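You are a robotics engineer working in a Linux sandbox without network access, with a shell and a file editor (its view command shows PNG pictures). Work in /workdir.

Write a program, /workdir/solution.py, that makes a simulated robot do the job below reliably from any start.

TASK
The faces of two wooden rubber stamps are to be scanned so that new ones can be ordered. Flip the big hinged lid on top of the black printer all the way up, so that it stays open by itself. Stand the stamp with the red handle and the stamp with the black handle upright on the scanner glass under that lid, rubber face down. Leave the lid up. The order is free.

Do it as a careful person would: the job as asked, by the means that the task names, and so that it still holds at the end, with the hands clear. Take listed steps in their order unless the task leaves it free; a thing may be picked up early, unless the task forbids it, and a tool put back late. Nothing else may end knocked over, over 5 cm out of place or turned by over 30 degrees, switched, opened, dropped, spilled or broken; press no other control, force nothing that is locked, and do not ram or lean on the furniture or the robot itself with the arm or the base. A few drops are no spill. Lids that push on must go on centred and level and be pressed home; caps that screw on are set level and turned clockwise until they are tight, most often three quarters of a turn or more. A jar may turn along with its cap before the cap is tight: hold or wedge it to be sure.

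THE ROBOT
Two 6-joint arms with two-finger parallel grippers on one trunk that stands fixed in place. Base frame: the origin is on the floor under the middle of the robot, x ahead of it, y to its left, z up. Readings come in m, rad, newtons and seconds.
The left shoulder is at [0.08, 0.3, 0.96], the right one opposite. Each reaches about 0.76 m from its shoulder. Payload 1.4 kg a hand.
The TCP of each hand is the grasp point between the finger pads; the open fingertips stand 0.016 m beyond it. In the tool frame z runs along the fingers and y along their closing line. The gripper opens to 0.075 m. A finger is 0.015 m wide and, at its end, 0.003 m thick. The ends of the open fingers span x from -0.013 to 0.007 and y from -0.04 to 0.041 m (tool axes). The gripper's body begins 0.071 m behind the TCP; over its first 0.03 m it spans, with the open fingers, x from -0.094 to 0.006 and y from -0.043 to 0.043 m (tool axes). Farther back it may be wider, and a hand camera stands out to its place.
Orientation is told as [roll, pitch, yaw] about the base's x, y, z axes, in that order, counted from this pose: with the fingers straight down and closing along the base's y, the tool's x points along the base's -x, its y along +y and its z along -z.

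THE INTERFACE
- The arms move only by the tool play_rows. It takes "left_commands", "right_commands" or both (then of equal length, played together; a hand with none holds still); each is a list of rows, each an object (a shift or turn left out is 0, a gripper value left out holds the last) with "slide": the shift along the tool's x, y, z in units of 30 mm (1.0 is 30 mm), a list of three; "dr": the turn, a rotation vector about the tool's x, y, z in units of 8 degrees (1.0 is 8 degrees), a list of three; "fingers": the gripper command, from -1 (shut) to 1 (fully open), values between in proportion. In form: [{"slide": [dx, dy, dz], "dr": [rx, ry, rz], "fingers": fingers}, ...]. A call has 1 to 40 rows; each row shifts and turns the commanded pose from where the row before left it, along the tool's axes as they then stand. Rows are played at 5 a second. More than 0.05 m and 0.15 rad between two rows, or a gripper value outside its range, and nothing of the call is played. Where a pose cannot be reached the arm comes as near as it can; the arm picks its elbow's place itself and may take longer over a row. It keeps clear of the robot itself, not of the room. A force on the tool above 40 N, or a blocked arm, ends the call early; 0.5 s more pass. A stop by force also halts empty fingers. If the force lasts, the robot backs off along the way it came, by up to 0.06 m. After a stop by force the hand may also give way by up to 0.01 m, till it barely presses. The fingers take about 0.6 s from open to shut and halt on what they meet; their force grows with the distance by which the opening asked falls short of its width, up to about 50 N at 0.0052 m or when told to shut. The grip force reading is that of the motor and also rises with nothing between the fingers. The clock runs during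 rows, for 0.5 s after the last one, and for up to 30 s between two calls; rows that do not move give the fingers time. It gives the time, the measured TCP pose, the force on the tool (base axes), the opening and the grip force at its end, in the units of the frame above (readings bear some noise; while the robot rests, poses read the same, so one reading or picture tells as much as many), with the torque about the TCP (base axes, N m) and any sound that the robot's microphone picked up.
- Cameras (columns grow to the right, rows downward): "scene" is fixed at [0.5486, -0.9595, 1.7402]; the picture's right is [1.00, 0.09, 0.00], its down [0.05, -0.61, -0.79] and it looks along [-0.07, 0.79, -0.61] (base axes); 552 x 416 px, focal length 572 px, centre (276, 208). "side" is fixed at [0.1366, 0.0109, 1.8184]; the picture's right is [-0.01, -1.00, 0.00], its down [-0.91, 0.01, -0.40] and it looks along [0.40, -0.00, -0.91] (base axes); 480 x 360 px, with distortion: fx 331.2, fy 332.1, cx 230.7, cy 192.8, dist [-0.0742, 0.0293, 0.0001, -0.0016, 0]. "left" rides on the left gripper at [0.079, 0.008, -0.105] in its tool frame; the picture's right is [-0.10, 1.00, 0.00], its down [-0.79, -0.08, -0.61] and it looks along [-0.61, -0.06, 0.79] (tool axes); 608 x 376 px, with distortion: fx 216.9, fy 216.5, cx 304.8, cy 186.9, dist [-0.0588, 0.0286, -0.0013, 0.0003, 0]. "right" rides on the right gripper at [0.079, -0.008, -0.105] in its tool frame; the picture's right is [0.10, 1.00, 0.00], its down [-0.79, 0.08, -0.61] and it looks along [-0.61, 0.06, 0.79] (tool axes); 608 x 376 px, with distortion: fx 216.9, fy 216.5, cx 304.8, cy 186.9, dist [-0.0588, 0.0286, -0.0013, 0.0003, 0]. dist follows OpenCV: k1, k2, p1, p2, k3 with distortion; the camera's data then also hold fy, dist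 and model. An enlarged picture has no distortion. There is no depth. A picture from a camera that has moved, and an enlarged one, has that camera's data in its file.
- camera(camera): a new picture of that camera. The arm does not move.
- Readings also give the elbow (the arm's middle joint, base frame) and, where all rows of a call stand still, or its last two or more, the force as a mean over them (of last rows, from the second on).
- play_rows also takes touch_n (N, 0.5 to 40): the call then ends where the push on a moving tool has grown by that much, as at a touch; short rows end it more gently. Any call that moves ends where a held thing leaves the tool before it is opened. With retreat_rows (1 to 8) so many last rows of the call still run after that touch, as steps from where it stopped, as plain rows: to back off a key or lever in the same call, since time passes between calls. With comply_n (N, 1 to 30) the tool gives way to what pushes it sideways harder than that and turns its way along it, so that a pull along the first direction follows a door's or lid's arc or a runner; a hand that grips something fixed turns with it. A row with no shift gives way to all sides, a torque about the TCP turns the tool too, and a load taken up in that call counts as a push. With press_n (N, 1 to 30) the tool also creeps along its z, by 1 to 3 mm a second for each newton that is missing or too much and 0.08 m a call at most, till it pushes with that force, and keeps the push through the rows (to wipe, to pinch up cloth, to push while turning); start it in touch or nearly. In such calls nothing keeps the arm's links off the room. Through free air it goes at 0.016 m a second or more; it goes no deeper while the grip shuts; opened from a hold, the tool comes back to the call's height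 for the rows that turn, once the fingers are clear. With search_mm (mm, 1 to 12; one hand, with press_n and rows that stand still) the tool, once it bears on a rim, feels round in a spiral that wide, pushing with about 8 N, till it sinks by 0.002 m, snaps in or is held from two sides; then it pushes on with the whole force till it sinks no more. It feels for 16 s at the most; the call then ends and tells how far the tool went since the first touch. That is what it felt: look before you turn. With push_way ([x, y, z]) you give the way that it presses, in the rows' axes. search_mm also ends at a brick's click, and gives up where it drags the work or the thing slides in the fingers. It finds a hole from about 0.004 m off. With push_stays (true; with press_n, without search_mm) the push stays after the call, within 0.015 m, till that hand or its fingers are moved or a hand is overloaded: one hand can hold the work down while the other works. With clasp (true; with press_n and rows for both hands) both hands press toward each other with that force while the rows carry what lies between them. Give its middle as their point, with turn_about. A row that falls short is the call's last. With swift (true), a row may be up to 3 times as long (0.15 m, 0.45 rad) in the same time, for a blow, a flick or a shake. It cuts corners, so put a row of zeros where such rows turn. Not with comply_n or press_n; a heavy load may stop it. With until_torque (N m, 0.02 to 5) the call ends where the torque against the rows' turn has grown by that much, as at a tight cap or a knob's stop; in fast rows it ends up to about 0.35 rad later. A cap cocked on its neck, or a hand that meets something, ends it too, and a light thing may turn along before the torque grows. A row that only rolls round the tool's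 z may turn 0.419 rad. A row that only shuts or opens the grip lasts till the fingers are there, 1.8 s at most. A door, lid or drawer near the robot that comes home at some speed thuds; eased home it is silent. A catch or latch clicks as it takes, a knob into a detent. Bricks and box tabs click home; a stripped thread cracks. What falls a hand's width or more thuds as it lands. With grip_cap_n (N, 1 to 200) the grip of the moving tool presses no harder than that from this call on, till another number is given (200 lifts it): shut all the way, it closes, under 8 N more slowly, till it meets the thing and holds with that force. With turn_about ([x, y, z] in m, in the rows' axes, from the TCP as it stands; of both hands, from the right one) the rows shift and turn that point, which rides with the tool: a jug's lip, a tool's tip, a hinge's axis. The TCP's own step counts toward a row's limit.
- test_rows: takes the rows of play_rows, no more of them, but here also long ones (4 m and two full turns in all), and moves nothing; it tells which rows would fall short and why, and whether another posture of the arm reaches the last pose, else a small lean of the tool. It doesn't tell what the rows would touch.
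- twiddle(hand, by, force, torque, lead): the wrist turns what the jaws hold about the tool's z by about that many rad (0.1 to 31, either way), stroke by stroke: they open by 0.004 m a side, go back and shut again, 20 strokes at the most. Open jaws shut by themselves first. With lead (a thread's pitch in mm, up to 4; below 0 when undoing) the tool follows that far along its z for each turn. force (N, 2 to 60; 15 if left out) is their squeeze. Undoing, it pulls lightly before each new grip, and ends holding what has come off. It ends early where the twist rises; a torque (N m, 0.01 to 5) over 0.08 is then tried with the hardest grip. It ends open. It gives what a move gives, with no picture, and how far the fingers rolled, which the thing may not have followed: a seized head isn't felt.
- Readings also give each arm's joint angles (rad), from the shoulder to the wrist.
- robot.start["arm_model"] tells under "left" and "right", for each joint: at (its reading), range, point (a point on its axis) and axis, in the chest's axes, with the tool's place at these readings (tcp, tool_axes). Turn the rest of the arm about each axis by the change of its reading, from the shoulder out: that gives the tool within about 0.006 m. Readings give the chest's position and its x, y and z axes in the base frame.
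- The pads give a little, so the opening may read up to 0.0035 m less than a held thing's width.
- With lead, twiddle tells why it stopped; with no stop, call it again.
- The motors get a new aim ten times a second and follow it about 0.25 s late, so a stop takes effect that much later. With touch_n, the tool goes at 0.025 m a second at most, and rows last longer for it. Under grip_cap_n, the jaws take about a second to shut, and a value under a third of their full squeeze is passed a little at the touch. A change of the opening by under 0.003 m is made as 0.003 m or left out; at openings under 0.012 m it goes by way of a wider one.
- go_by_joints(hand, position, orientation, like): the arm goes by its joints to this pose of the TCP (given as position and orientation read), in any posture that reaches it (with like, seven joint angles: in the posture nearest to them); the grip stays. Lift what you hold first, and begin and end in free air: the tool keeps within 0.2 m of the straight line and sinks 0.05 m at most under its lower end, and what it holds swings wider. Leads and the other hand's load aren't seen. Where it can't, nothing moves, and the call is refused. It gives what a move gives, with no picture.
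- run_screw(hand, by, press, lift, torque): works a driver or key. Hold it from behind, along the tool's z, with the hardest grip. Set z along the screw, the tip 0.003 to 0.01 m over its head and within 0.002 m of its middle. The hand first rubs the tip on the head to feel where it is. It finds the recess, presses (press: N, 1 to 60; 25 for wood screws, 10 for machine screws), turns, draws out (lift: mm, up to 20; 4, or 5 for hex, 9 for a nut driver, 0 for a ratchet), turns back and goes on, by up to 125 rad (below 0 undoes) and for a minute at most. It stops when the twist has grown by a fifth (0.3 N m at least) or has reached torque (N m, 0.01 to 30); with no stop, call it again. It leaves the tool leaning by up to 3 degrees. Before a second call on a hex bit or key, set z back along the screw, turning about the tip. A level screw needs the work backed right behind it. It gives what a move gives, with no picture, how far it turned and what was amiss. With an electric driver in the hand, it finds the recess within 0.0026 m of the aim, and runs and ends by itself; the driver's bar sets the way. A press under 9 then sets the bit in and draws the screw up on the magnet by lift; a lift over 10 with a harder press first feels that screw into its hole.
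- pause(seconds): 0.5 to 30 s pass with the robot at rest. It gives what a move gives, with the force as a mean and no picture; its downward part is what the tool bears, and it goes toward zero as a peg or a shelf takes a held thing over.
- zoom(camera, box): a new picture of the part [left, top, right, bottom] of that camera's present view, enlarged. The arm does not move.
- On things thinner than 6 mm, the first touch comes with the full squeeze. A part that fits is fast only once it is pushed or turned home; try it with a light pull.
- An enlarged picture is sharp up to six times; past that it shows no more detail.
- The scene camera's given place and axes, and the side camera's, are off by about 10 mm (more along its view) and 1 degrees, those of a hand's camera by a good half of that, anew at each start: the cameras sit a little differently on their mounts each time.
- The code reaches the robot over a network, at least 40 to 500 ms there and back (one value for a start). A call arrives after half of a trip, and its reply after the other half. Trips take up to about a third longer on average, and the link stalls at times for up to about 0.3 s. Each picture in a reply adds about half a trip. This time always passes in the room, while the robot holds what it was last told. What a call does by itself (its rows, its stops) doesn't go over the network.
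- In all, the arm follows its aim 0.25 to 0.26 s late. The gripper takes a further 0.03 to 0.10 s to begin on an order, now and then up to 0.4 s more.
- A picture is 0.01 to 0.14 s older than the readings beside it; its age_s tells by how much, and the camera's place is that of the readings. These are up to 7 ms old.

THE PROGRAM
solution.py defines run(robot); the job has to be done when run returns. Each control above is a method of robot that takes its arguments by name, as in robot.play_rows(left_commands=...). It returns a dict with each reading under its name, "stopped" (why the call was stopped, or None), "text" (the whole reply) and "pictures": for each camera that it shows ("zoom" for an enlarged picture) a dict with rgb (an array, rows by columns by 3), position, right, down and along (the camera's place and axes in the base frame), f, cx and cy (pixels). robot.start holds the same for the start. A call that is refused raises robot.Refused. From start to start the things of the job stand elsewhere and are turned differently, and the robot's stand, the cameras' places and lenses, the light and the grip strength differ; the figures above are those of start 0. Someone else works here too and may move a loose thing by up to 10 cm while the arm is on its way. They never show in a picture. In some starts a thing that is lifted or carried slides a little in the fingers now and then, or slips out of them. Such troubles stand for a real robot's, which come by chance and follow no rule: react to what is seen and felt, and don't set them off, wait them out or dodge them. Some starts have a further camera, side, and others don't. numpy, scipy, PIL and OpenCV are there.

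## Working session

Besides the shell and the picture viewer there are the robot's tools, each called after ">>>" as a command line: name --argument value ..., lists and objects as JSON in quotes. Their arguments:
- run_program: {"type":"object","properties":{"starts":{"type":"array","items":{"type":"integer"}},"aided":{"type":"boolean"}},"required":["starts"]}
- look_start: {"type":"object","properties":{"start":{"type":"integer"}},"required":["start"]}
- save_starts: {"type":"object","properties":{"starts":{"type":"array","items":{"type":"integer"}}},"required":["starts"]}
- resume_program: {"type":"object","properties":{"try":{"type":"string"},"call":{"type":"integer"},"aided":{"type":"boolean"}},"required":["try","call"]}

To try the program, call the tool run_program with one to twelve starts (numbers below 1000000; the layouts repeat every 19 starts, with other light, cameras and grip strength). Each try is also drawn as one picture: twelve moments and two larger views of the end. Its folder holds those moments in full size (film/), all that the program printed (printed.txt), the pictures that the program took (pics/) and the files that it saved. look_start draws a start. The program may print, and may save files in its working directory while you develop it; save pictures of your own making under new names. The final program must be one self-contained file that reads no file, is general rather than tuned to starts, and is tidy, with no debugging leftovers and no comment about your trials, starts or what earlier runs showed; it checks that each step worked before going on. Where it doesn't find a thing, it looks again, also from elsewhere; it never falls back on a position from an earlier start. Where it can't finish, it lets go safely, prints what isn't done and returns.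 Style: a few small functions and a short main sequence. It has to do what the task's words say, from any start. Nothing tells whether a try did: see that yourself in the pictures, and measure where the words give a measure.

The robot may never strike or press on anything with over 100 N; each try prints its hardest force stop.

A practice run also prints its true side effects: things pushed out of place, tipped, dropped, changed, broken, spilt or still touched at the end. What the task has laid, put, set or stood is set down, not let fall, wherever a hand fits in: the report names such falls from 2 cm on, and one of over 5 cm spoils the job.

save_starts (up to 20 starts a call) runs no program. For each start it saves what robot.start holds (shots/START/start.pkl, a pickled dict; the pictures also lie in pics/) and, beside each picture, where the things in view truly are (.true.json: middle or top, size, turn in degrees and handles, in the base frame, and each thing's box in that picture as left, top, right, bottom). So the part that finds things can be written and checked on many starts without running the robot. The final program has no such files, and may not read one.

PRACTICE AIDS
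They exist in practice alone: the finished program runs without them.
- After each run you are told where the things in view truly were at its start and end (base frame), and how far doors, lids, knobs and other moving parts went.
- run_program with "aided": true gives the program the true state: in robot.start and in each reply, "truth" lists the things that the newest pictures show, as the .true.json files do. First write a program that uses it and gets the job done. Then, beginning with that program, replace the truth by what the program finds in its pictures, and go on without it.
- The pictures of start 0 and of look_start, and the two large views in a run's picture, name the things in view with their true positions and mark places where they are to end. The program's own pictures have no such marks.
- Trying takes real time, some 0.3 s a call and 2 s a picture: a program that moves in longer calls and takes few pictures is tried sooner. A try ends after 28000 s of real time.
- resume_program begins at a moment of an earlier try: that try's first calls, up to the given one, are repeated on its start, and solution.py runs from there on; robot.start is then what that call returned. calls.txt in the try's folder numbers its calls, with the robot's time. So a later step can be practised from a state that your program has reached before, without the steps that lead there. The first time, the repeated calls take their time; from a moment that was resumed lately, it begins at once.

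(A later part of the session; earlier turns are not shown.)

View /workdir/runs/046_start3004/film.png

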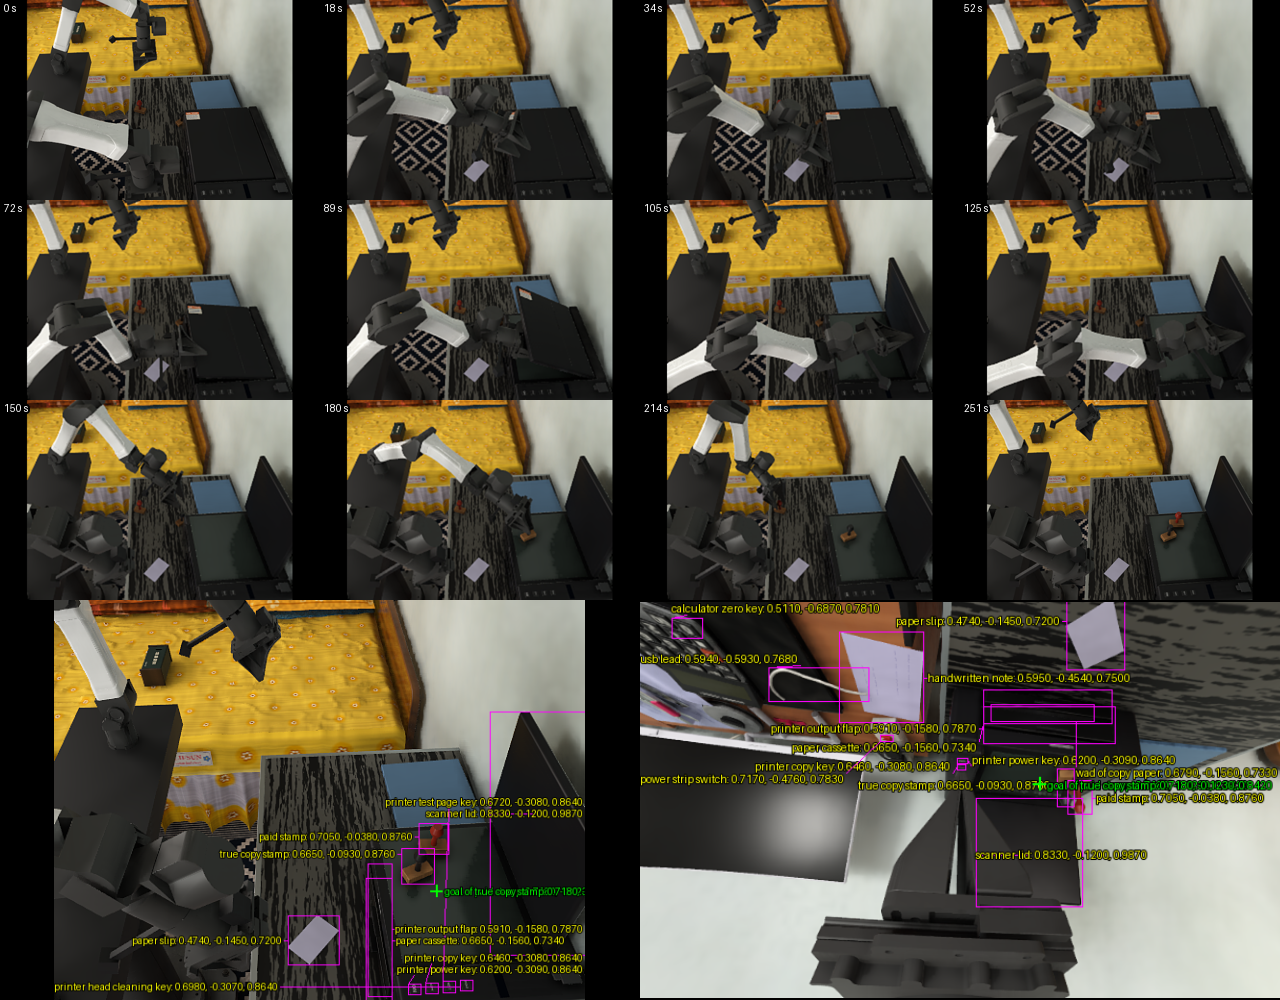

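>>> run_program --starts '[3010,3011,3012,3013,3014,3015,3016,3017,3018]'

```text
start 3010: the program ran to its end; ended at 208 s after 151 calls; force stops 1, the hardest at 40 N; side effects: none; picture: runs/047_start3010/film.png
truly, at the start (base frame, m): scanner lid middle [0.714, -0.12, 0.855], turned to -0.0 degrees (shut 0.0, open 88.0); paid stamp middle [0.433, 0.215, 0.754], turned 44.0 degrees; scanner glass top [0.713, -0.12, 0.842], turned -90.0 degrees; true copy stamp middle [0.533, 0.302, 0.754], turned 100.0 degrees; printer power key middle [0.611, -0.304, 0.864], slid to -0.0 (shut 0.0, open 0.002); paper slip middle [0.474, -0.145, 0.72], its own corners [[0.465, -0.195, 0.72], [0.524, -0.13, 0.72], [0.484, -0.094, 0.72], [0.425, -0.159, 0.72]], 100% lying open; printer copy key middle [0.637, -0.304, 0.864], slid to -0.0 (shut 0.0, open 0.002); printer output flap middle [0.585, -0.152, 0.787], turned to 0.0 degrees (shut 0.0, open 88.0); printer test page key middle [0.663, -0.304, 0.864], slid to -0.0 (shut 0.0, open 0.002); handwritten note middle [0.595, -0.454, 0.75], its own corners [[0.502, -0.502, 0.75], [0.676, -0.521, 0.75], [0.688, -0.406, 0.75], [0.514, -0.388, 0.75]], 100% lying open; printer head cleaning key middle [0.689, -0.304, 0.864], slid to -0.0 (shut 0.0, open 0.002); paper cassette middle [0.659, -0.152, 0.734], slid to 0.0 (shut 0.0, open 0.165); wad of copy paper middle [0.673, -0.152, 0.733], turned -90.0 degrees; usb lead middle [0.594, -0.593, 0.768]; power strip switch middle [0.717, -0.481, 0.783], turned to 12.0 degrees (shut -12.0, open 12.0); printer middle [0.731, -0.152, 0.794], turned -90.0 degrees
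truly, at the end (base frame, m): scanner lid middle [0.838, -0.119, 0.987], turned to 88.0 degrees (shut 0.0, open 88.0); paid stamp middle [0.713, -0.036, 0.876], turned 41.0 degrees; scanner glass top [0.723, -0.119, 0.842], turned -90.0 degrees; true copy stamp middle [0.674, -0.092, 0.876], turned 67.0 degrees; printer power key middle [0.621, -0.303, 0.864], slid to -0.0 (shut 0.0, open 0.002); printer copy key middle [0.647, -0.303, 0.864], slid to -0.0 (shut 0.0, open 0.002); printer test page key middle [0.673, -0.303, 0.864], slid to -0.0 (shut 0.0, open 0.002); printer head cleaning key middle [0.699, -0.303, 0.864], slid to -0.0 (shut 0.0, open 0.002); paper slip middle [0.474, -0.145, 0.72], its own corners [[0.465, -0.195, 0.72], [0.524, -0.13, 0.72], [0.484, -0.094, 0.72], [0.425, -0.159, 0.72]], 100% lying open; printer output flap middle [0.595, -0.151, 0.787], turned to 0.0 degrees (shut 0.0, open 88.0); handwritten note middle [0.595, -0.454, 0.75], its own corners [[0.502, -0.502, 0.75], [0.676, -0.52, 0.75], [0.688, -0.406, 0.75], [0.514, -0.388, 0.75]], 100% lying open; usb lead middle [0.594, -0.593, 0.768]; power strip switch middle [0.717, -0.477, 0.783], turned to 12.0 degrees (shut -12.0, open 12.0); paper cassette middle [0.669, -0.151, 0.734], slid to 0.0 (shut 0.0, open 0.165); wad of copy paper middle [0.683, -0.151, 0.733], turned -90.0 degrees; calculator zero key middle [0.511, -0.687, 0.781], slid to -0.0 (shut 0.0, open 0.002)
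truly, parts that move: scanner lid turns from 0 (shut) to 88 (open) degrees: -0 at the start, -0 to 88 on the way, 88 at the end; printer power key slides from 0 (shut) to 2 (open) mm: -0 at the start, -0 to -0 on the way, -0 at the end; printer copy key slides from 0 (shut) to 2 (open) mm: -0 at the start, -0 to -0 on the way, -0 at the end; printer output flap turns from 0 (shut) to 88 (open) degrees: 0 at the start, 0 to 0 on the way, 0 at the end; printer test page key slides from 0 (shut) to 2 (open) mm: -0 at the start, -0 to -0 on the way, -0 at the end; printer head cleaning key slides from 0 (shut) to 2 (open) mm: -0 at the start, -0 to -0 on the way, -0 at the end; paper cassette slides from 0 (shut) to 165 (open) mm: 0 at the start, 0 to 0 on the way, 0 at the end; power strip switch turns from -12 (shut) to 12 (open) degrees: 12 at the start, 12 to 12 on the way, 12 at the end

start 3011: the program ran to its end; ended at 258 s after 171 calls; force stops 0; side effects: none; picture: runs/047_start3011/film.png
truly, at the start (base frame, m): scanner lid middle [0.714, -0.07, 0.855], turned to -0.0 degrees (shut 0.0, open 88.0); paid stamp middle [0.463, 0.246, 0.754], turned -36.0 degrees; scanner glass top [0.713, -0.07, 0.842], turned -90.0 degrees; true copy stamp middle [0.582, 0.153, 0.754], turned -24.0 degrees; printer power key middle [0.611, -0.254, 0.864], slid to -0.0 (shut 0.0, open 0.002); printer copy key middle [0.637, -0.254, 0.864], slid to -0.0 (shut 0.0, open 0.002); handwritten note middle [0.595, -0.404, 0.75], its own corners [[0.502, -0.452, 0.75], [0.676, -0.471, 0.75], [0.688, -0.356, 0.75], [0.514, -0.338, 0.75]], 100% lying open; printer test page key middle [0.663, -0.254, 0.864], slid to -0.0 (shut 0.0, open 0.002);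 paper slip middle [0.474, -0.095, 0.72], its own corners [[0.465, -0.145, 0.72], [0.524, -0.08, 0.72], [0.484, -0.044, 0.72], [0.425, -0.109, 0.72]], 100% lying open; printer output flap middle [0.585, -0.102, 0.787], turned to 0.0 degrees (shut 0.0, open 88.0); printer head cleaning key middle [0.689, -0.254, 0.864], slid to -0.0 (shut 0.0, open 0.002); usb lead middle [0.594, -0.543, 0.768]; paper cassette middle [0.659, -0.102, 0.734], slid to 0.0 (shut 0.0, open 0.165); calculator zero key middle [0.511, -0.637, 0.781], slid to -0.0 (shut 0.0, open 0.002); wad of copy paper middle [0.673, -0.102, 0.733], turned -90.0 degrees; calculator point key middle [0.53, -0.64, 0.781], slid to -0.0 (shut 0.0, open 0.002)
truly, at the end (base frame, m): scanner lid middle [0.837, -0.069, 0.987], turned to 88.0 degrees (shut 0.0, open 88.0); paid stamp middle [0.654, -0.052, 0.876], turned -60.0 degrees; scanner glass top [0.722, -0.069, 0.842], turned -90.0 degrees; true copy stamp middle [0.694, 0.003, 0.876], turned -34.0 degrees; printer power key middle [0.619, -0.253, 0.864], slid to -0.0 (shut 0.0, open 0.002); printer copy key middle [0.645, -0.253, 0.864], slid to -0.0 (shut 0.0, open 0.002); printer test page key middle [0.671, -0.253, 0.864], slid to -0.0 (shut 0.0, open 0.002); handwritten note middle [0.595, -0.404, 0.75], its own corners [[0.502, -0.452, 0.75], [0.676, -0.471, 0.75], [0.688, -0.356, 0.75], [0.514, -0.338, 0.75]], 100% lying open; printer head cleaning key middle [0.697, -0.253, 0.864], slid to -0.0 (shut 0.0, open 0.002); paper slip middle [0.474, -0.095, 0.72], its own corners [[0.465, -0.145, 0.72], [0.524, -0.08, 0.72], [0.484, -0.044, 0.72], [0.425, -0.109, 0.72]], 100% lying open; printer output flap middle [0.595, -0.101, 0.787], turned to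 0.0 degrees (shut 0.0, open 88.0); usb lead middle [0.594, -0.543, 0.768]; calculator zero key middle [0.511, -0.637, 0.781], slid to -0.0 (shut 0.0, open 0.002); calculator point key middle [0.53, -0.64, 0.781], slid to -0.0 (shut 0.0, open 0.002); power strip switch middle [0.717, -0.431, 0.783], turned to 12.0 degrees (shut -12.0, open 12.0); calculator double zero key middle [0.507, -0.657, 0.781], slid to -0.0 (shut 0.0, open 0.002)
truly, parts that move: scanner lid turns from 0 (shut) to 88 (open) degrees: -0 at the start, -0 to 88 on the way, 88 at the end; printer power key slides from 0 (shut) to 2 (open) mm: -0 at the start, -0 to -0 on the way, -0 at the end; printer copy key slides from 0 (shut) to 2 (open) mm: -0 at the start, -0 to -0 on the way, -0 at the end; printer test page key slides from 0 (shut) to 2 (open) mm: -0 at the start, -0 to -0 on the way, -0 at the end; printer output flap turns from 0 (shut) to 88 (open) degrees: 0 at the start, 0 to 0 on the way, 0 at the end; printer head cleaning key slides from 0 (shut) to 2 (open) mm: -0 at the start, -0 to -0 on the way, -0 at the end; paper cassette slides from 0 (shut) to 165 (open) mm: 0 at the start, 0 to 0 on the way, 0 at the end; calculator zero key slides from 0 (shut) to 2 (open) mm: -0 at the start, -0 to -0 on the way, -0 at the end

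start 3012: the program ran to its end; ended at 385 s after 345 calls; force stops 0; side effects: none; picture: runs/047_start3012/film.png
truly, at the start (base frame, m): scanner lid middle [0.714, -0.07, 0.855], turned to -0.0 degrees (shut 0.0, open 88.0); paid stamp middle [0.598, 0.171, 0.754], turned 145.0 degrees; scanner glass top [0.713, -0.07, 0.842], turned -90.0 degrees; true copy stamp middle [0.486, 0.336, 0.754], turned -40.0 degrees; printer power key middle [0.611, -0.254, 0.864], slid to -0.0 (shut 0.0, open 0.002); printer copy key middle [0.637, -0.254, 0.864], slid to -0.0 (shut 0.0, open 0.002); handwritten note middle [0.595, -0.404, 0.75], its own corners [[0.502, -0.452, 0.75], [0.676, -0.471, 0.75], [0.688, -0.356, 0.75], [0.514, -0.338, 0.75]], 100% lying open; printer test page key middle [0.663, -0.254, 0.864], slid to -0.0 (shut 0.0, open 0.002); paper slip middle [0.474, -0.095, 0.72], its own corners [[0.465, -0.145, 0.72], [0.524, -0.08, 0.72], [0.484, -0.044, 0.72], [0.425, -0.109, 0.72]], 100% lying open; printer output flap middle [0.585, -0.102, 0.787], turned to 0.0 degrees (shut 0.0, open 88.0); printer head cleaning key middle [0.689, -0.254, 0.864], slid to -0.0 (shut 0.0, open 0.002); usb lead middle [0.594, -0.543, 0.768]; power strip switch middle [0.717, -0.431, 0.783], turned to 12.0 degrees (shut -12.0, open 12.0); paper cassette middle [0.659, -0.102, 0.734], slid to 0.0 (shut 0.0, open 0.165); wad of copy paper middle [0.673, -0.102, 0.733], turned -90.0 degrees; calculator zero key middle [0.511, -0.637, 0.781], slid to -0.0 (shut 0.0, open 0.002)
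truly, at the end (base frame, m): scanner lid middle [0.834, -0.07, 0.987], turned to 88.0 degrees (shut 0.0, open 88.0); paid stamp middle [0.598, 0.171, 0.754], turned 145.0 degrees; scanner glass top [0.72, -0.067, 0.842], turned -91.0 degrees; true copy stamp middle [0.486, 0.333, 0.754], turned -34.0 degrees; printer power key middle [0.614, -0.249, 0.864], slid to -0.0 (shut 0.0, open 0.002); printer copy key middle [0.64, -0.25, 0.864], slid to -0.0 (shut 0.0, open 0.002); printer test page key middle [0.666, -0.25, 0.864], slid to -0.0 (shut 0.0, open 0.002); handwritten note middle [0.595, -0.404, 0.75], its own corners [[0.502, -0.452, 0.75], [0.676, -0.471, 0.75], [0.688, -0.356, 0.75], [0.514, -0.338, 0.75]], 100% lying open; printer head cleaning key middle [0.692, -0.251, 0.864], slid to -0.0 (shut 0.0, open 0.002); paper slip middle [0.474, -0.095, 0.72], its own corners [[0.465, -0.145, 0.72], [0.524, -0.08, 0.72], [0.484, -0.044, 0.72], [0.425, -0.109, 0.72]], 100% lying open; printer output flap middle [0.592, -0.097, 0.787], turned to 0.0 degrees (shut 0.0, open 88.0); usb lead middle [0.594, -0.543, 0.768]; calculator zero key middle [0.511, -0.637, 0.781], slid to -0.0 (shut 0.0, open 0.002); calculator point key middle [0.53, -0.64, 0.781], slid to -0.0 (shut 0.0, open 0.002); power strip switch middle [0.717, -0.431, 0.783], turned to 12.0 degrees (shut -12.0, open 12.0); calculator double zero key middle [0.507, -0.657, 0.781], slid to -0.0 (shut 0.0, open 0.002)
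truly, parts that move: scanner lid turns from 0 (shut) to 88 (open) degrees: -0 at the start, -0 to 88 on the way, 88 at the end; printer power key slides from 0 (shut) to 2 (open) mm: -0 at the start, -0 to -0 on the way, -0 at the end; printer copy key slides from 0 (shut) to 2 (open) mm: -0 at the start, -0 to -0 on the way, -0 at the end; printer test page key slides from 0 (shut) to 2 (open) mm: -0 at the start, -0 to -0 on the way, -0 at the end; printer output flap turns from 0 (shut) to 88 (open) degrees: 0 at the start, 0 to 0 on the way, 0 at the end; printer head cleaning key slides from 0 (shut) to 2 (open) mm: -0 at the start, -0 to -0 on the way, -0 at the end; power strip switch turns from -12 (shut) to 12 (open) degrees: 12 at the start, 12 to 12 on the way, 12 at the end; paper cassette slides from 0 (shut) to 165 (open) mm: 0 at the start, 0 to 0 on the way, 0 at the end
Not done: not standing on the glass: the stamp with the red and the black handle

start 3013: the program ran to its end; ended at 237 s after 158 calls; force stops 0; side effects: none; picture: runs/047_start3013/film.png
truly, at the start (base frame, m): scanner lid middle [0.664, -0.07, 0.855], turned to -0.0 degrees (shut 0.0, open 88.0); paid stamp middle [0.436, 0.152, 0.754], turned 44.0 degrees; scanner glass top [0.663, -0.07, 0.842], turned -90.0 degrees; true copy stamp middle [0.389, 0.297, 0.754], turned 48.0 degrees; printer power key middle [0.561, -0.254, 0.864], slid to -0.0 (shut 0.0, open 0.002); printer copy key middle [0.587, -0.254, 0.864], slid to -0.0 (shut 0.0, open 0.002); printer test page key middle [0.613, -0.254, 0.864], slid to -0.0 (shut 0.0, open 0.002); handwritten note middle [0.545, -0.404, 0.75], its own corners [[0.452, -0.452, 0.75], [0.626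, -0.471, 0.75], [0.638, -0.356, 0.75], [0.464, -0.338, 0.75]], 100% lying open; printer head cleaning key middle [0.639, -0.254, 0.864], slid to -0.0 (shut 0.0, open 0.002); printer output flap middle [0.535, -0.102, 0.787], turned to 0.0 degrees (shut 0.0, open 88.0); paper slip middle [0.424, -0.095, 0.72], its own corners [[0.415, -0.145, 0.72], [0.474, -0.08, 0.72], [0.434, -0.044, 0.72], [0.375, -0.109, 0.72]], 100% lying open; usb lead middle [0.544, -0.543, 0.768]; power strip switch middle [0.667, -0.431, 0.783], turned to 12.0 degrees (shut -12.0, open 12.0); paper cassette middle [0.609, -0.102, 0.734], slid to 0.0 (shut 0.0, open 0.165); wad of copy paper middle [0.623, -0.102, 0.733], turned -90.0 degrees; printer plug middle [0.711, -0.421, 0.784], turned 12.0 degrees
truly, at the end (base frame, m): scanner lid middle [0.785, -0.069, 0.987], turned to 88.0 degrees (shut 0.0, open 88.0); paid stamp middle [0.626, -0.048, 0.876], turned 37.0 degrees; scanner glass top [0.67, -0.068, 0.842], turned -91.0 degrees; true copy stamp middle [0.657, 0.007, 0.876], turned 60.0 degrees; printer power key middle [0.565, -0.25, 0.864], slid to -0.0 (shut 0.0, open 0.002); printer copy key middle [0.591, -0.251, 0.864], slid to -0.0 (shut 0.0, open 0.002); printer test page key middle [0.617, -0.251, 0.864], slid to -0.0 (shut 0.0, open 0.002); printer head cleaning key middle [0.643, -0.252, 0.864], slid to -0.0 (shut 0.0, open 0.002); handwritten note middle [0.545, -0.404, 0.75], its own corners [[0.452, -0.452, 0.75], [0.626, -0.471, 0.75], [0.638, -0.356, 0.75], [0.464, -0.338, 0.75]], 100% lying open; printer output flap middle [0.542, -0.098, 0.787], turned to 0.0 degrees (shut 0.0, open 88.0); usb lead middle [0.544, -0.543, 0.768]; paper slip middle [0.424, -0.095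, 0.72], its own corners [[0.415, -0.145, 0.72], [0.474, -0.08, 0.72], [0.434, -0.044, 0.72], [0.375, -0.109, 0.72]], 100% lying open; power strip switch middle [0.667, -0.431, 0.783], turned to 12.0 degrees (shut -12.0, open 12.0); calculator zero key middle [0.461, -0.637, 0.781], slid to -0.0 (shut 0.0, open 0.002); calculator point key middle [0.48, -0.64, 0.781], slid to -0.0 (shut 0.0, open 0.002); calculator all clear key middle [0.499, -0.644, 0.781], slid to -0.0 (shut 0.0, open 0.002)
truly, parts that move: scanner lid turns from 0 (shut) to 88 (open) degrees: -0 at the start, -0 to 88 on the way, 88 at the end; printer power key slides from 0 (shut) to 2 (open) mm: -0 at the start, -0 to -0 on the way, -0 at the end; printer copy key slides from 0 (shut) to 2 (open) mm: -0 at the start, -0 to -0 on the way, -0 at the end; printer test page key slides from 0 (shut) to 2 (open) mm: -0 at the start, -0 to -0 on the way, -0 at the end; printer head cleaning key slides from 0 (shut) to 2 (open) mm: -0 at the start, -0 to -0 on the way, -0 at the end; printer output flap turns from 0 (shut) to 88 (open) degrees: 0 at the start, 0 to 0 on the way, 0 at the end; power strip switch turns from -12 (shut) to 12 (open) degrees: 12 at the start, 12 to 12 on the way, 12 at the end; paper cassette slides from 0 (shut) to 165 (open) mm: 0 at the start, 0 to 0 on the way, 0 at the end

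start 3014: the program ran to its end; ended at 254 s after 155 calls; force stops 0; side effects: none; picture: runs/047_start3014/film.png
truly, at the start (base frame, m): scanner lid middle [0.614, -0.07, 0.855], turned to -0.0 degrees (shut 0.0, open 88.0); paid stamp middle [0.348, 0.164, 0.754], turned -153.0 degrees; scanner glass top [0.613, -0.07, 0.842], turned -90.0 degrees; true copy stamp middle [0.504, 0.362, 0.754], turned -147.0 degrees; printer power key middle [0.511, -0.254, 0.864], slid to -0.0 (shut 0.0, open 0.002); printer copy key middle [0.537, -0.254, 0.864], slid to -0.0 (shut 0.0, open 0.002); printer test page key middle [0.563, -0.254, 0.864], slid to -0.0 (shut 0.0, open 0.002); handwritten note middle [0.495, -0.404, 0.75], its own corners [[0.402, -0.452, 0.75], [0.576, -0.471, 0.75], [0.588, -0.356, 0.75], [0.414, -0.338, 0.75]], 100% lying open; printer head cleaning key middle [0.589, -0.254, 0.864], slid to -0.0 (shut 0.0, open 0.002); printer output flap middle [0.485, -0.102, 0.787], turned to 0.0 degrees (shut 0.0, open 88.0); paper slip middle [0.374, -0.095, 0.72], its own corners [[0.365, -0.145, 0.72], [0.424, -0.08, 0.72], [0.384, -0.044, 0.72], [0.325, -0.109, 0.72]], 100% lying open; usb lead middle [0.494, -0.543, 0.768]; paper cassette middle [0.559, -0.102, 0.734], slid to 0.0 (shut 0.0, open 0.165); printer plug middle [0.661, -0.421, 0.784], turned 12.0 degrees; wad of copy paper middle [0.573, -0.102, 0.733], turned -90.0 degrees; printer cord middle [0.68, -0.338, 0.763]
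truly, at the end (base frame, m): scanner lid middle [0.728, -0.069, 0.987], turned to 88.0 degrees (shut 0.0, open 88.0); paid stamp middle [0.617, 0.002, 0.876], turned 168.0 degrees; scanner glass top [0.613, -0.07, 0.842], turned -90.0 degrees; true copy stamp middle [0.577, -0.056, 0.876], turned 171.0 degrees; printer power key middle [0.511, -0.254, 0.864], slid to -0.0 (shut 0.0, open 0.002); printer copy key middle [0.537, -0.254, 0.864], slid to -0.0 (shut 0.0, open 0.002); printer test page key middle [0.563, -0.254, 0.864], slid to -0.0 (shut 0.0, open 0.002); printer head cleaning key middle [0.589, -0.254, 0.864], slid to -0.0 (shut 0.0, open 0.002); handwritten note middle [0.495, -0.404, 0.75], its own corners [[0.402, -0.452, 0.75], [0.576, -0.471, 0.75], [0.588, -0.356, 0.75], [0.414, -0.338, 0.75]], 100% lying open; printer output flap middle [0.486, -0.102, 0.787], turned to 0.0 degrees (shut 0.0, open 88.0); usb lead middle [0.494, -0.543, 0.768]; power strip switch middle [0.617, -0.431, 0.783], turned to 12.0 degrees (shut -12.0, open 12.0); paper slip middle [0.374, -0.095, 0.72], its own corners [[0.365, -0.145, 0.72], [0.424, -0.08, 0.72], [0.384, -0.044, 0.72], [0.325, -0.109, 0.72]], 100% lying open; printer plug middle [0.661, -0.421, 0.784], turned 12.0 degrees; power strip middle [0.661, -0.421, 0.765], turned 12.0 degrees; printer cord middle [0.68, -0.338, 0.763]
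truly, parts that move: scanner lid turns from 0 (shut) to 88 (open) degrees: -0 at the start, -0 to 88 on the way, 88 at the end; printer power key slides from 0 (shut) to 2 (open) mm: -0 at the start, -0 to -0 on the way, -0 at the end; printer copy key slides from 0 (shut) to 2 (open) mm: -0 at the start, -0 to -0 on the way, -0 at the end; printer test page key slides from 0 (shut) to 2 (open) mm: -0 at the start, -0 to -0 on the way, -0 at the end; printer head cleaning key slides from 0 (shut) to 2 (open) mm: -0 at the start, -0 to -0 on the way, -0 at the end; printer output flap turns from 0 (shut) to 88 (open) degrees: 0 at the start, 0 to 0 on the way, 0 at the end; paper cassette slides from 0 (shut) to 165 (open) mm: 0 at the start, 0 to 0 on the way, 0 at the end; ink port flap turns from 0 (shut) to 100 (open) degrees: -0 at the start, -0 to -0 on the way, -0 at the end

start 3015: the program ran to its end; ended at 275 s after 184 calls; force stops 0; side effects: none; picture: runs/047_start3015/film.png
truly, at the start (base frame, m): scanner lid middle [0.664, -0.12, 0.855], turned to -0.0 degrees (shut 0.0, open 88.0); paid stamp middle [0.402, 0.121, 0.754], turned -138.0 degrees; scanner glass top [0.663, -0.12, 0.842], turned -90.0 degrees; true copy stamp middle [0.499, 0.304, 0.754], turned -42.0 degrees; printer power key middle [0.561, -0.304, 0.864], slid to -0.0 (shut 0.0, open 0.002); printer copy key middle [0.587, -0.304, 0.864], slid to -0.0 (shut 0.0, open 0.002); printer test page key middle [0.613, -0.304, 0.864], slid to -0.0 (shut 0.0, open 0.002); printer output flap middle [0.535, -0.152, 0.787], turned to 0.0 degrees (shut 0.0, open 88.0); paper slip middle [0.424, -0.145, 0.72], its own corners [[0.415, -0.195, 0.72], [0.474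, -0.13, 0.72], [0.434, -0.094, 0.72], [0.375, -0.159, 0.72]], 100% lying open; printer head cleaning key middle [0.639, -0.304, 0.864], slid to -0.0 (shut 0.0, open 0.002); handwritten note middle [0.545, -0.454, 0.75], its own corners [[0.452, -0.502, 0.75], [0.626, -0.521, 0.75], [0.638, -0.406, 0.75], [0.464, -0.388, 0.75]], 100% lying open; paper cassette middle [0.609, -0.152, 0.734], slid to 0.0 (shut 0.0, open 0.165); wad of copy paper middle [0.623, -0.152, 0.733], turned -90.0 degrees; power strip switch middle [0.667, -0.481, 0.783], turned to 12.0 degrees (shut -12.0, open 12.0); usb lead middle [0.544, -0.593, 0.768]; printer middle [0.681, -0.152, 0.794], turned -90.0 degrees
truly, at the end (base frame, m): scanner lid middle [0.783, -0.119, 0.987], turned to 88.0 degrees (shut 0.0, open 88.0); paid stamp middle [0.651, -0.046, 0.876], turned -36.0 degrees; scanner glass top [0.669, -0.118, 0.842], turned -91.0 degrees; true copy stamp middle [0.622, -0.095, 0.876], turned -77.0 degrees; printer power key middle [0.564, -0.3, 0.864], slid to -0.0 (shut 0.0, open 0.002); printer copy key middle [0.59, -0.301, 0.864], slid to -0.0 (shut 0.0, open 0.002); printer test page key middle [0.616, -0.301, 0.864], slid to -0.0 (shut 0.0, open 0.002); printer head cleaning key middle [0.642, -0.302, 0.864], slid to -0.0 (shut 0.0, open 0.002); printer output flap middle [0.541, -0.148, 0.787], turned to 0.0 degrees (shut 0.0, open 88.0); handwritten note middle [0.545, -0.454, 0.75], its own corners [[0.452, -0.502, 0.75], [0.626, -0.521, 0.75], [0.638, -0.406, 0.75], [0.464, -0.388, 0.75]], 100% lying open; paper slip middle [0.424, -0.145, 0.72], its own corners [[0.415, -0.195, 0.72], [0.474, -0.13, 0.72], [0.434, -0.094, 0.72], [0.375, -0.159, 0.72]], 100% lying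 open; usb lead middle [0.544, -0.593, 0.768]; paper cassette middle [0.614, -0.149, 0.734], slid to 0.0 (shut 0.0, open 0.165); power strip switch middle [0.667, -0.481, 0.783], turned to 12.0 degrees (shut -12.0, open 12.0); wad of copy paper middle [0.628, -0.149, 0.733], turned -91.0 degrees; printer plug middle [0.711, -0.471, 0.784], turned 12.0 degrees
truly, parts that move: scanner lid turns from 0 (shut) to 88 (open) degrees: -0 at the start, -0 to 88 on the way, 88 at the end; printer power key slides from 0 (shut) to 2 (open) mm: -0 at the start, -0 to -0 on the way, -0 at the end; printer copy key slides from 0 (shut) to 2 (open) mm: -0 at the start, -0 to -0 on the way, -0 at the end; printer test page key slides from 0 (shut) to 2 (open) mm: -0 at the start, -0 to -0 on the way, -0 at the end; printer output flap turns from 0 (shut) to 88 (open) degrees: 0 at the start, 0 to 0 on the way, 0 at the end; printer head cleaning key slides from 0 (shut) to 2 (open) mm: -0 at the start, -0 to -0 on the way, -0 at the end; paper cassette slides from 0 (shut) to 165 (open) mm: 0 at the start, 0 to 0 on the way, 0 at the end; power strip switch turns from -12 (shut) to 12 (open) degrees: 12 at the start, 12 to 12 on the way, 12 at the end

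start 3016: the program ran to its end; ended at 182 s after 136 calls; force stops 0; side effects: none; picture: runs/047_start3016/film.png
truly, at the start (base frame, m): scanner lid middle [0.614, -0.02, 0.855], turned to -0.0 degrees (shut 0.0, open 88.0); paid stamp middle [0.391, 0.247, 0.754], turned 147.0 degrees; scanner glass top [0.613, -0.02, 0.842], turned -90.0 degrees; true copy stamp middle [0.472, 0.342, 0.754], turned -40.0 degrees; handwritten note middle [0.495, -0.354, 0.75], its own corners [[0.402, -0.402, 0.75], [0.576, -0.421, 0.75], [0.588, -0.306, 0.75], [0.414, -0.288, 0.75]], 100% lying open; printer test page key middle [0.563, -0.204, 0.864], slid to -0.0 (shut 0.0, open 0.002); printer head cleaning key middle [0.589, -0.204, 0.864], slid to -0.0 (shut 0.0, open 0.002); usb lead middle [0.494, -0.493, 0.768]; power strip switch middle [0.617, -0.381, 0.783], turned to 12.0 degrees (shut -12.0, open 12.0); printer output flap middle [0.485, -0.052, 0.787], turned to 0.0 degrees (shut 0.0, open 88.0); printer plug middle [0.661, -0.371, 0.784], turned 12.0 degrees; power strip middle [0.661, -0.371, 0.765], turned 12.0 degrees; paper slip middle [0.374, -0.045, 0.72], its own corners [[0.365, -0.095, 0.72], [0.424, -0.03, 0.72], [0.384, 0.006, 0.72], [0.325, -0.059, 0.72]], 100% lying open; printer cord middle [0.68, -0.288, 0.763]; calculator zero key middle [0.411, -0.587, 0.781], slid to -0.0 (shut 0.0, open 0.002); calculator point key middle [0.43, -0.59, 0.781], slid to -0.0 (shut 0.0, open 0.002)
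truly, at the end (base frame, m): scanner lid middle [0.731, -0.019, 0.987], turned to 88.0 degrees (shut 0.0, open 88.0); paid stamp middle [0.613, 0.049, 0.876], turned 109.0 degrees; scanner glass top [0.616, -0.017, 0.842], turned -91.0 degrees; true copy stamp middle [0.571, -0.011, 0.876], turned -76.0 degrees; printer power key middle [0.511, -0.199, 0.864], slid to -0.0 (shut 0.0, open 0.002); printer copy key middle [0.537, -0.2, 0.864], slid to -0.0 (shut 0.0, open 0.002); printer test page key middle [0.563, -0.2, 0.864], slid to -0.0 (shut 0.0, open 0.002); handwritten note middle [0.495, -0.354, 0.75], its own corners [[0.402, -0.402, 0.75], [0.576, -0.421, 0.75], [0.588, -0.306, 0.75], [0.414, -0.288, 0.75]], 100% lying open; printer head cleaning key middle [0.589, -0.201, 0.864], slid to -0.0 (shut 0.0, open 0.002); usb lead middle [0.494, -0.493, 0.768]; power strip switch middle [0.617, -0.381, 0.783], turned to 12.0 degrees (shut -12.0, open 12.0); calculator zero key middle [0.411, -0.587, 0.781], slid to -0.0 (shut 0.0, open 0.002); calculator point key middle [0.43, -0.59, 0.781], slid to -0.0 (shut 0.0, open 0.002); printer plug middle [0.661, -0.371, 0.784], turned 12.0 degrees; calculator all clear key middle [0.449, -0.594, 0.781], slid to -0.0 (shut 0.0, open 0.002); printer output flap middle [0.488, -0.047, 0.787], turned to 0.0 degrees (shut 0.0, open 88.0)
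truly, parts that move: scanner lid turns from 0 (shut) to 88 (open) degrees: -0 at the start, -0 to 88 on the way, 88 at the end; printer test page key slides from 0 (shut) to 2 (open) mm: -0 at the start, -0 to -0 on the way, -0 at the end; printer head cleaning key slides from 0 (shut) to 2 (open) mm: -0 at the start, -0 to -0 on the way, -0 at the end; power strip switch turns from -12 (shut) to 12 (open) degrees: 12 at the start, 12 to 12 on the way, 12 at the end; printer output flap turns from 0 (shut) to 88 (open) degrees: 0 at the start, 0 to 0 on the way, 0 at the end; calculator zero key slides from 0 (shut) to 2 (open) mm: -0 at the start, -0 to -0 on the way, -0 at the end; calculator point key slides from 0 (shut) to 2 (open) mm: -0 at the start, -0 to -0 on the way, -0 at the end; printer power key slides from 0 (shut) to 2 (open) mm: -0 at the start, -0 to -0 on the way, -0 at the end

start 3017: the program ran to its end; ended at 207 s after 144 calls; force stops 0; side effects: none; picture: runs/047_start3017/film.png
truly, at the start (base frame, m): scanner lid middle [0.664, -0.12, 0.855], turned to -0.0 degrees (shut 0.0, open 88.0); paid stamp middle [0.545, 0.116, 0.754], turned 64.0 degrees; scanner glass top [0.663, -0.12, 0.842], turned -90.0 degrees; true copy stamp middle [0.523, 0.315, 0.754], turned -29.0 degrees; printer power key middle [0.561, -0.304, 0.864], slid to -0.0 (shut 0.0, open 0.002); printer copy key middle [0.587, -0.304, 0.864], slid to -0.0 (shut 0.0, open 0.002); printer test page key middle [0.613, -0.304, 0.864], slid to -0.0 (shut 0.0, open 0.002); printer output flap middle [0.535, -0.152, 0.787], turned to 0.0 degrees (shut 0.0, open 88.0); paper slip middle [0.424, -0.145, 0.72], its own corners [[0.415, -0.195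, 0.72], [0.474, -0.13, 0.72], [0.434, -0.094, 0.72], [0.375, -0.159, 0.72]], 100% lying open; printer head cleaning key middle [0.639, -0.304, 0.864], slid to -0.0 (shut 0.0, open 0.002); handwritten note middle [0.545, -0.454, 0.75], its own corners [[0.452, -0.502, 0.75], [0.626, -0.521, 0.75], [0.638, -0.406, 0.75], [0.464, -0.388, 0.75]], 100% lying open; paper cassette middle [0.609, -0.152, 0.734], slid to 0.0 (shut 0.0, open 0.165); wad of copy paper middle [0.623, -0.152, 0.733], turned -90.0 degrees; usb lead middle [0.544, -0.593, 0.768]; printer middle [0.681, -0.152, 0.794], turned -90.0 degrees; printer plug middle [0.711, -0.471, 0.784], turned 12.0 degrees
truly, at the end (base frame, m): scanner lid middle [0.784, -0.12, 0.987], turned to 88.0 degrees (shut 0.0, open 88.0); paid stamp middle [0.611, -0.109, 0.876], turned 48.0 degrees; scanner glass top [0.67, -0.118, 0.842], turned -91.0 degrees; true copy stamp middle [0.652, -0.051, 0.876], turned -59.0 degrees; printer power key middle [0.564, -0.299, 0.864], slid to -0.0 (shut 0.0, open 0.002); printer copy key middle [0.59, -0.3, 0.864], slid to -0.0 (shut 0.0, open 0.002); printer test page key middle [0.616, -0.3, 0.864], slid to -0.0 (shut 0.0, open 0.002); printer head cleaning key middle [0.642, -0.301, 0.864], slid to -0.0 (shut 0.0, open 0.002); printer output flap middle [0.541, -0.147, 0.787], turned to 0.0 degrees (shut 0.0, open 88.0); handwritten note middle [0.545, -0.454, 0.75], its own corners [[0.452, -0.502, 0.75], [0.626, -0.521, 0.75], [0.638, -0.406, 0.75], [0.464, -0.388, 0.75]], 100% lying open; paper slip middle [0.424, -0.145, 0.72], its own corners [[0.415, -0.195, 0.72], [0.474, -0.13, 0.72], [0.434, -0.094, 0.72], [0.375, -0.159, 0.72]], 100% lying open; paper cassette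 middle [0.615, -0.148, 0.734], slid to 0.0 (shut 0.0, open 0.165); usb lead middle [0.544, -0.593, 0.768]; power strip switch middle [0.667, -0.481, 0.783], turned to 12.0 degrees (shut -12.0, open 12.0); wad of copy paper middle [0.629, -0.149, 0.733], turned -91.0 degrees; printer plug middle [0.711, -0.471, 0.784], turned 12.0 degrees
truly, parts that move: scanner lid turns from 0 (shut) to 88 (open) degrees: -0 at the start, -0 to 88 on the way, 88 at the end; printer power key slides from 0 (shut) to 2 (open) mm: -0 at the start, -0 to -0 on the way, -0 at the end; printer copy key slides from 0 (shut) to 2 (open) mm: -0 at the start, -0 to -0 on the way, -0 at the end; printer test page key slides from 0 (shut) to 2 (open) mm: -0 at the start, -0 to -0 on the way, -0 at the end; printer output flap turns from 0 (shut) to 88 (open) degrees: 0 at the start, 0 to 0 on the way, 0 at the end; printer head cleaning key slides from 0 (shut) to 2 (open) mm: -0 at the start, -0 to -0 on the way, -0 at the end; paper cassette slides from 0 (shut) to 165 (open) mm: 0 at the start, 0 to 0 on the way, 0 at the end; ink port flap turns from 0 (shut) to 100 (open) degrees: -0 at the start, -0 to -0 on the way, -0 at the end

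start 3018: the program ran to its end; ended at 200 s after 154 calls; force stops 0; side effects: none; picture: runs/047_start3018/film.png
truly, at the start (base frame, m): scanner lid middle [0.664, -0.07, 0.855], turned to -0.0 degrees (shut 0.0, open 88.0); paid stamp middle [0.457, 0.122, 0.754], turned -11.0 degrees; scanner glass top [0.663, -0.07, 0.842], turned -90.0 degrees; true copy stamp middle [0.556, 0.192, 0.754], turned 6.0 degrees; printer power key middle [0.561, -0.254, 0.864], slid to -0.0 (shut 0.0, open 0.002); printer copy key middle [0.587, -0.254, 0.864], slid to -0.0 (shut 0.0, open 0.002); printer test page key middle [0.613, -0.254, 0.864], slid to -0.0 (shut 0.0, open 0.002); handwritten note middle [0.545, -0.404, 0.75], its own corners [[0.452, -0.452, 0.75], [0.626, -0.471, 0.75], [0.638, -0.356, 0.75], [0.464, -0.338, 0.75]], 100% lying open; printer head cleaning key middle [0.639, -0.254, 0.864], slid to -0.0 (shut 0.0, open 0.002); printer output flap middle [0.535, -0.102, 0.787], turned to 0.0 degrees (shut 0.0, open 88.0); paper slip middle [0.424, -0.095, 0.72], its own corners [[0.415, -0.145, 0.72], [0.474, -0.08, 0.72], [0.434, -0.044, 0.72], [0.375, -0.109, 0.72]], 100% lying open; usb lead middle [0.544, -0.543, 0.768]; power strip switch middle [0.667, -0.431, 0.783], turned to 12.0 degrees (shut -12.0, open 12.0); paper cassette middle [0.609, -0.102, 0.734], slid to 0.0 (shut 0.0, open 0.165); wad of copy paper middle [0.623, -0.102, 0.733], turned -90.0 degrees; printer plug middle [0.711, -0.421, 0.784], turned 12.0 degrees
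truly, at the end (base frame, m): scanner lid middle [0.783, -0.069, 0.987], turned to 88.0 degrees (shut 0.0, open 88.0); paid stamp middle [0.66, 0.005, 0.876], turned -13.0 degrees; scanner glass top [0.668, -0.068, 0.842], turned -91.0 degrees; true copy stamp middle [0.622, -0.052, 0.876], turned -14.0 degrees; printer power key middle [0.564, -0.251, 0.864], slid to -0.0 (shut 0.0, open 0.002); printer copy key middle [0.59, -0.251, 0.864], slid to -0.0 (shut 0.0, open 0.002); printer test page key middle [0.616, -0.251, 0.864], slid to -0.0 (shut 0.0, open 0.002); printer head cleaning key middle [0.642, -0.252, 0.864], slid to -0.0 (shut 0.0, open 0.002); handwritten note middle [0.545, -0.404, 0.75], its own corners [[0.452, -0.452, 0.75], [0.626, -0.471, 0.75], [0.638, -0.356, 0.75], [0.464, -0.338, 0.75]], 100% lying open; printer output flap middle [0.54, -0.098, 0.787], turned to 0.0 degrees (shut 0.0, open 88.0); usb lead middle [0.544, -0.543, 0.768]; paper slip middle [0.424, -0.095, 0.72], its own corners [[0.415, -0.145, 0.72], [0.474, -0.08, 0.72], [0.434, -0.044, 0.72], [0.375, -0.109, 0.72]], 100% lying open; power strip switch middle [0.667, -0.431, 0.783], turned to 12.0 degrees (shut -12.0, open 12.0); calculator zero key middle [0.461, -0.637, 0.781], slid to -0.0 (shut 0.0, open 0.002); calculator point key middle [0.48, -0.64, 0.781], slid to -0.0 (shut 0.0, open 0.002); printer plug middle [0.711, -0.421, 0.784], turned 12.0 degrees
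truly, parts that move: scanner lid turns from 0 (shut) to 88 (open) degrees: -0 at the start, -0 to 88 on the way, 88 at the end; printer power key slides from 0 (shut) to 2 (open) mm: -0 at the start, -0 to -0 on the way, -0 at the end; printer copy key slides from 0 (shut) to 2 (open) mm: -0 at the start, -0 to -0 on the way, -0 at the end; printer test page key slides from 0 (shut) to 2 (open) mm: -0 at the start, -0 to -0 on the way, -0 at the end; printer head cleaning key slides from 0 (shut) to 2 (open) mm: -0 at the start, -0 to -0 on the way, -0 at the end; printer output flap turns from 0 (shut) to 88 (open) degrees: 0 at the start, 0 to 0 on the way, 0 at the end; power strip switch turns from -12 (shut) to 12 (open) degrees: 12 at the start, 12 to 12 on the way, 12 at the end; paper cassette slides from 0 (shut) to 165 (open) mm: 0 at the start, 0 to 0 on the way, 0 at the end
```

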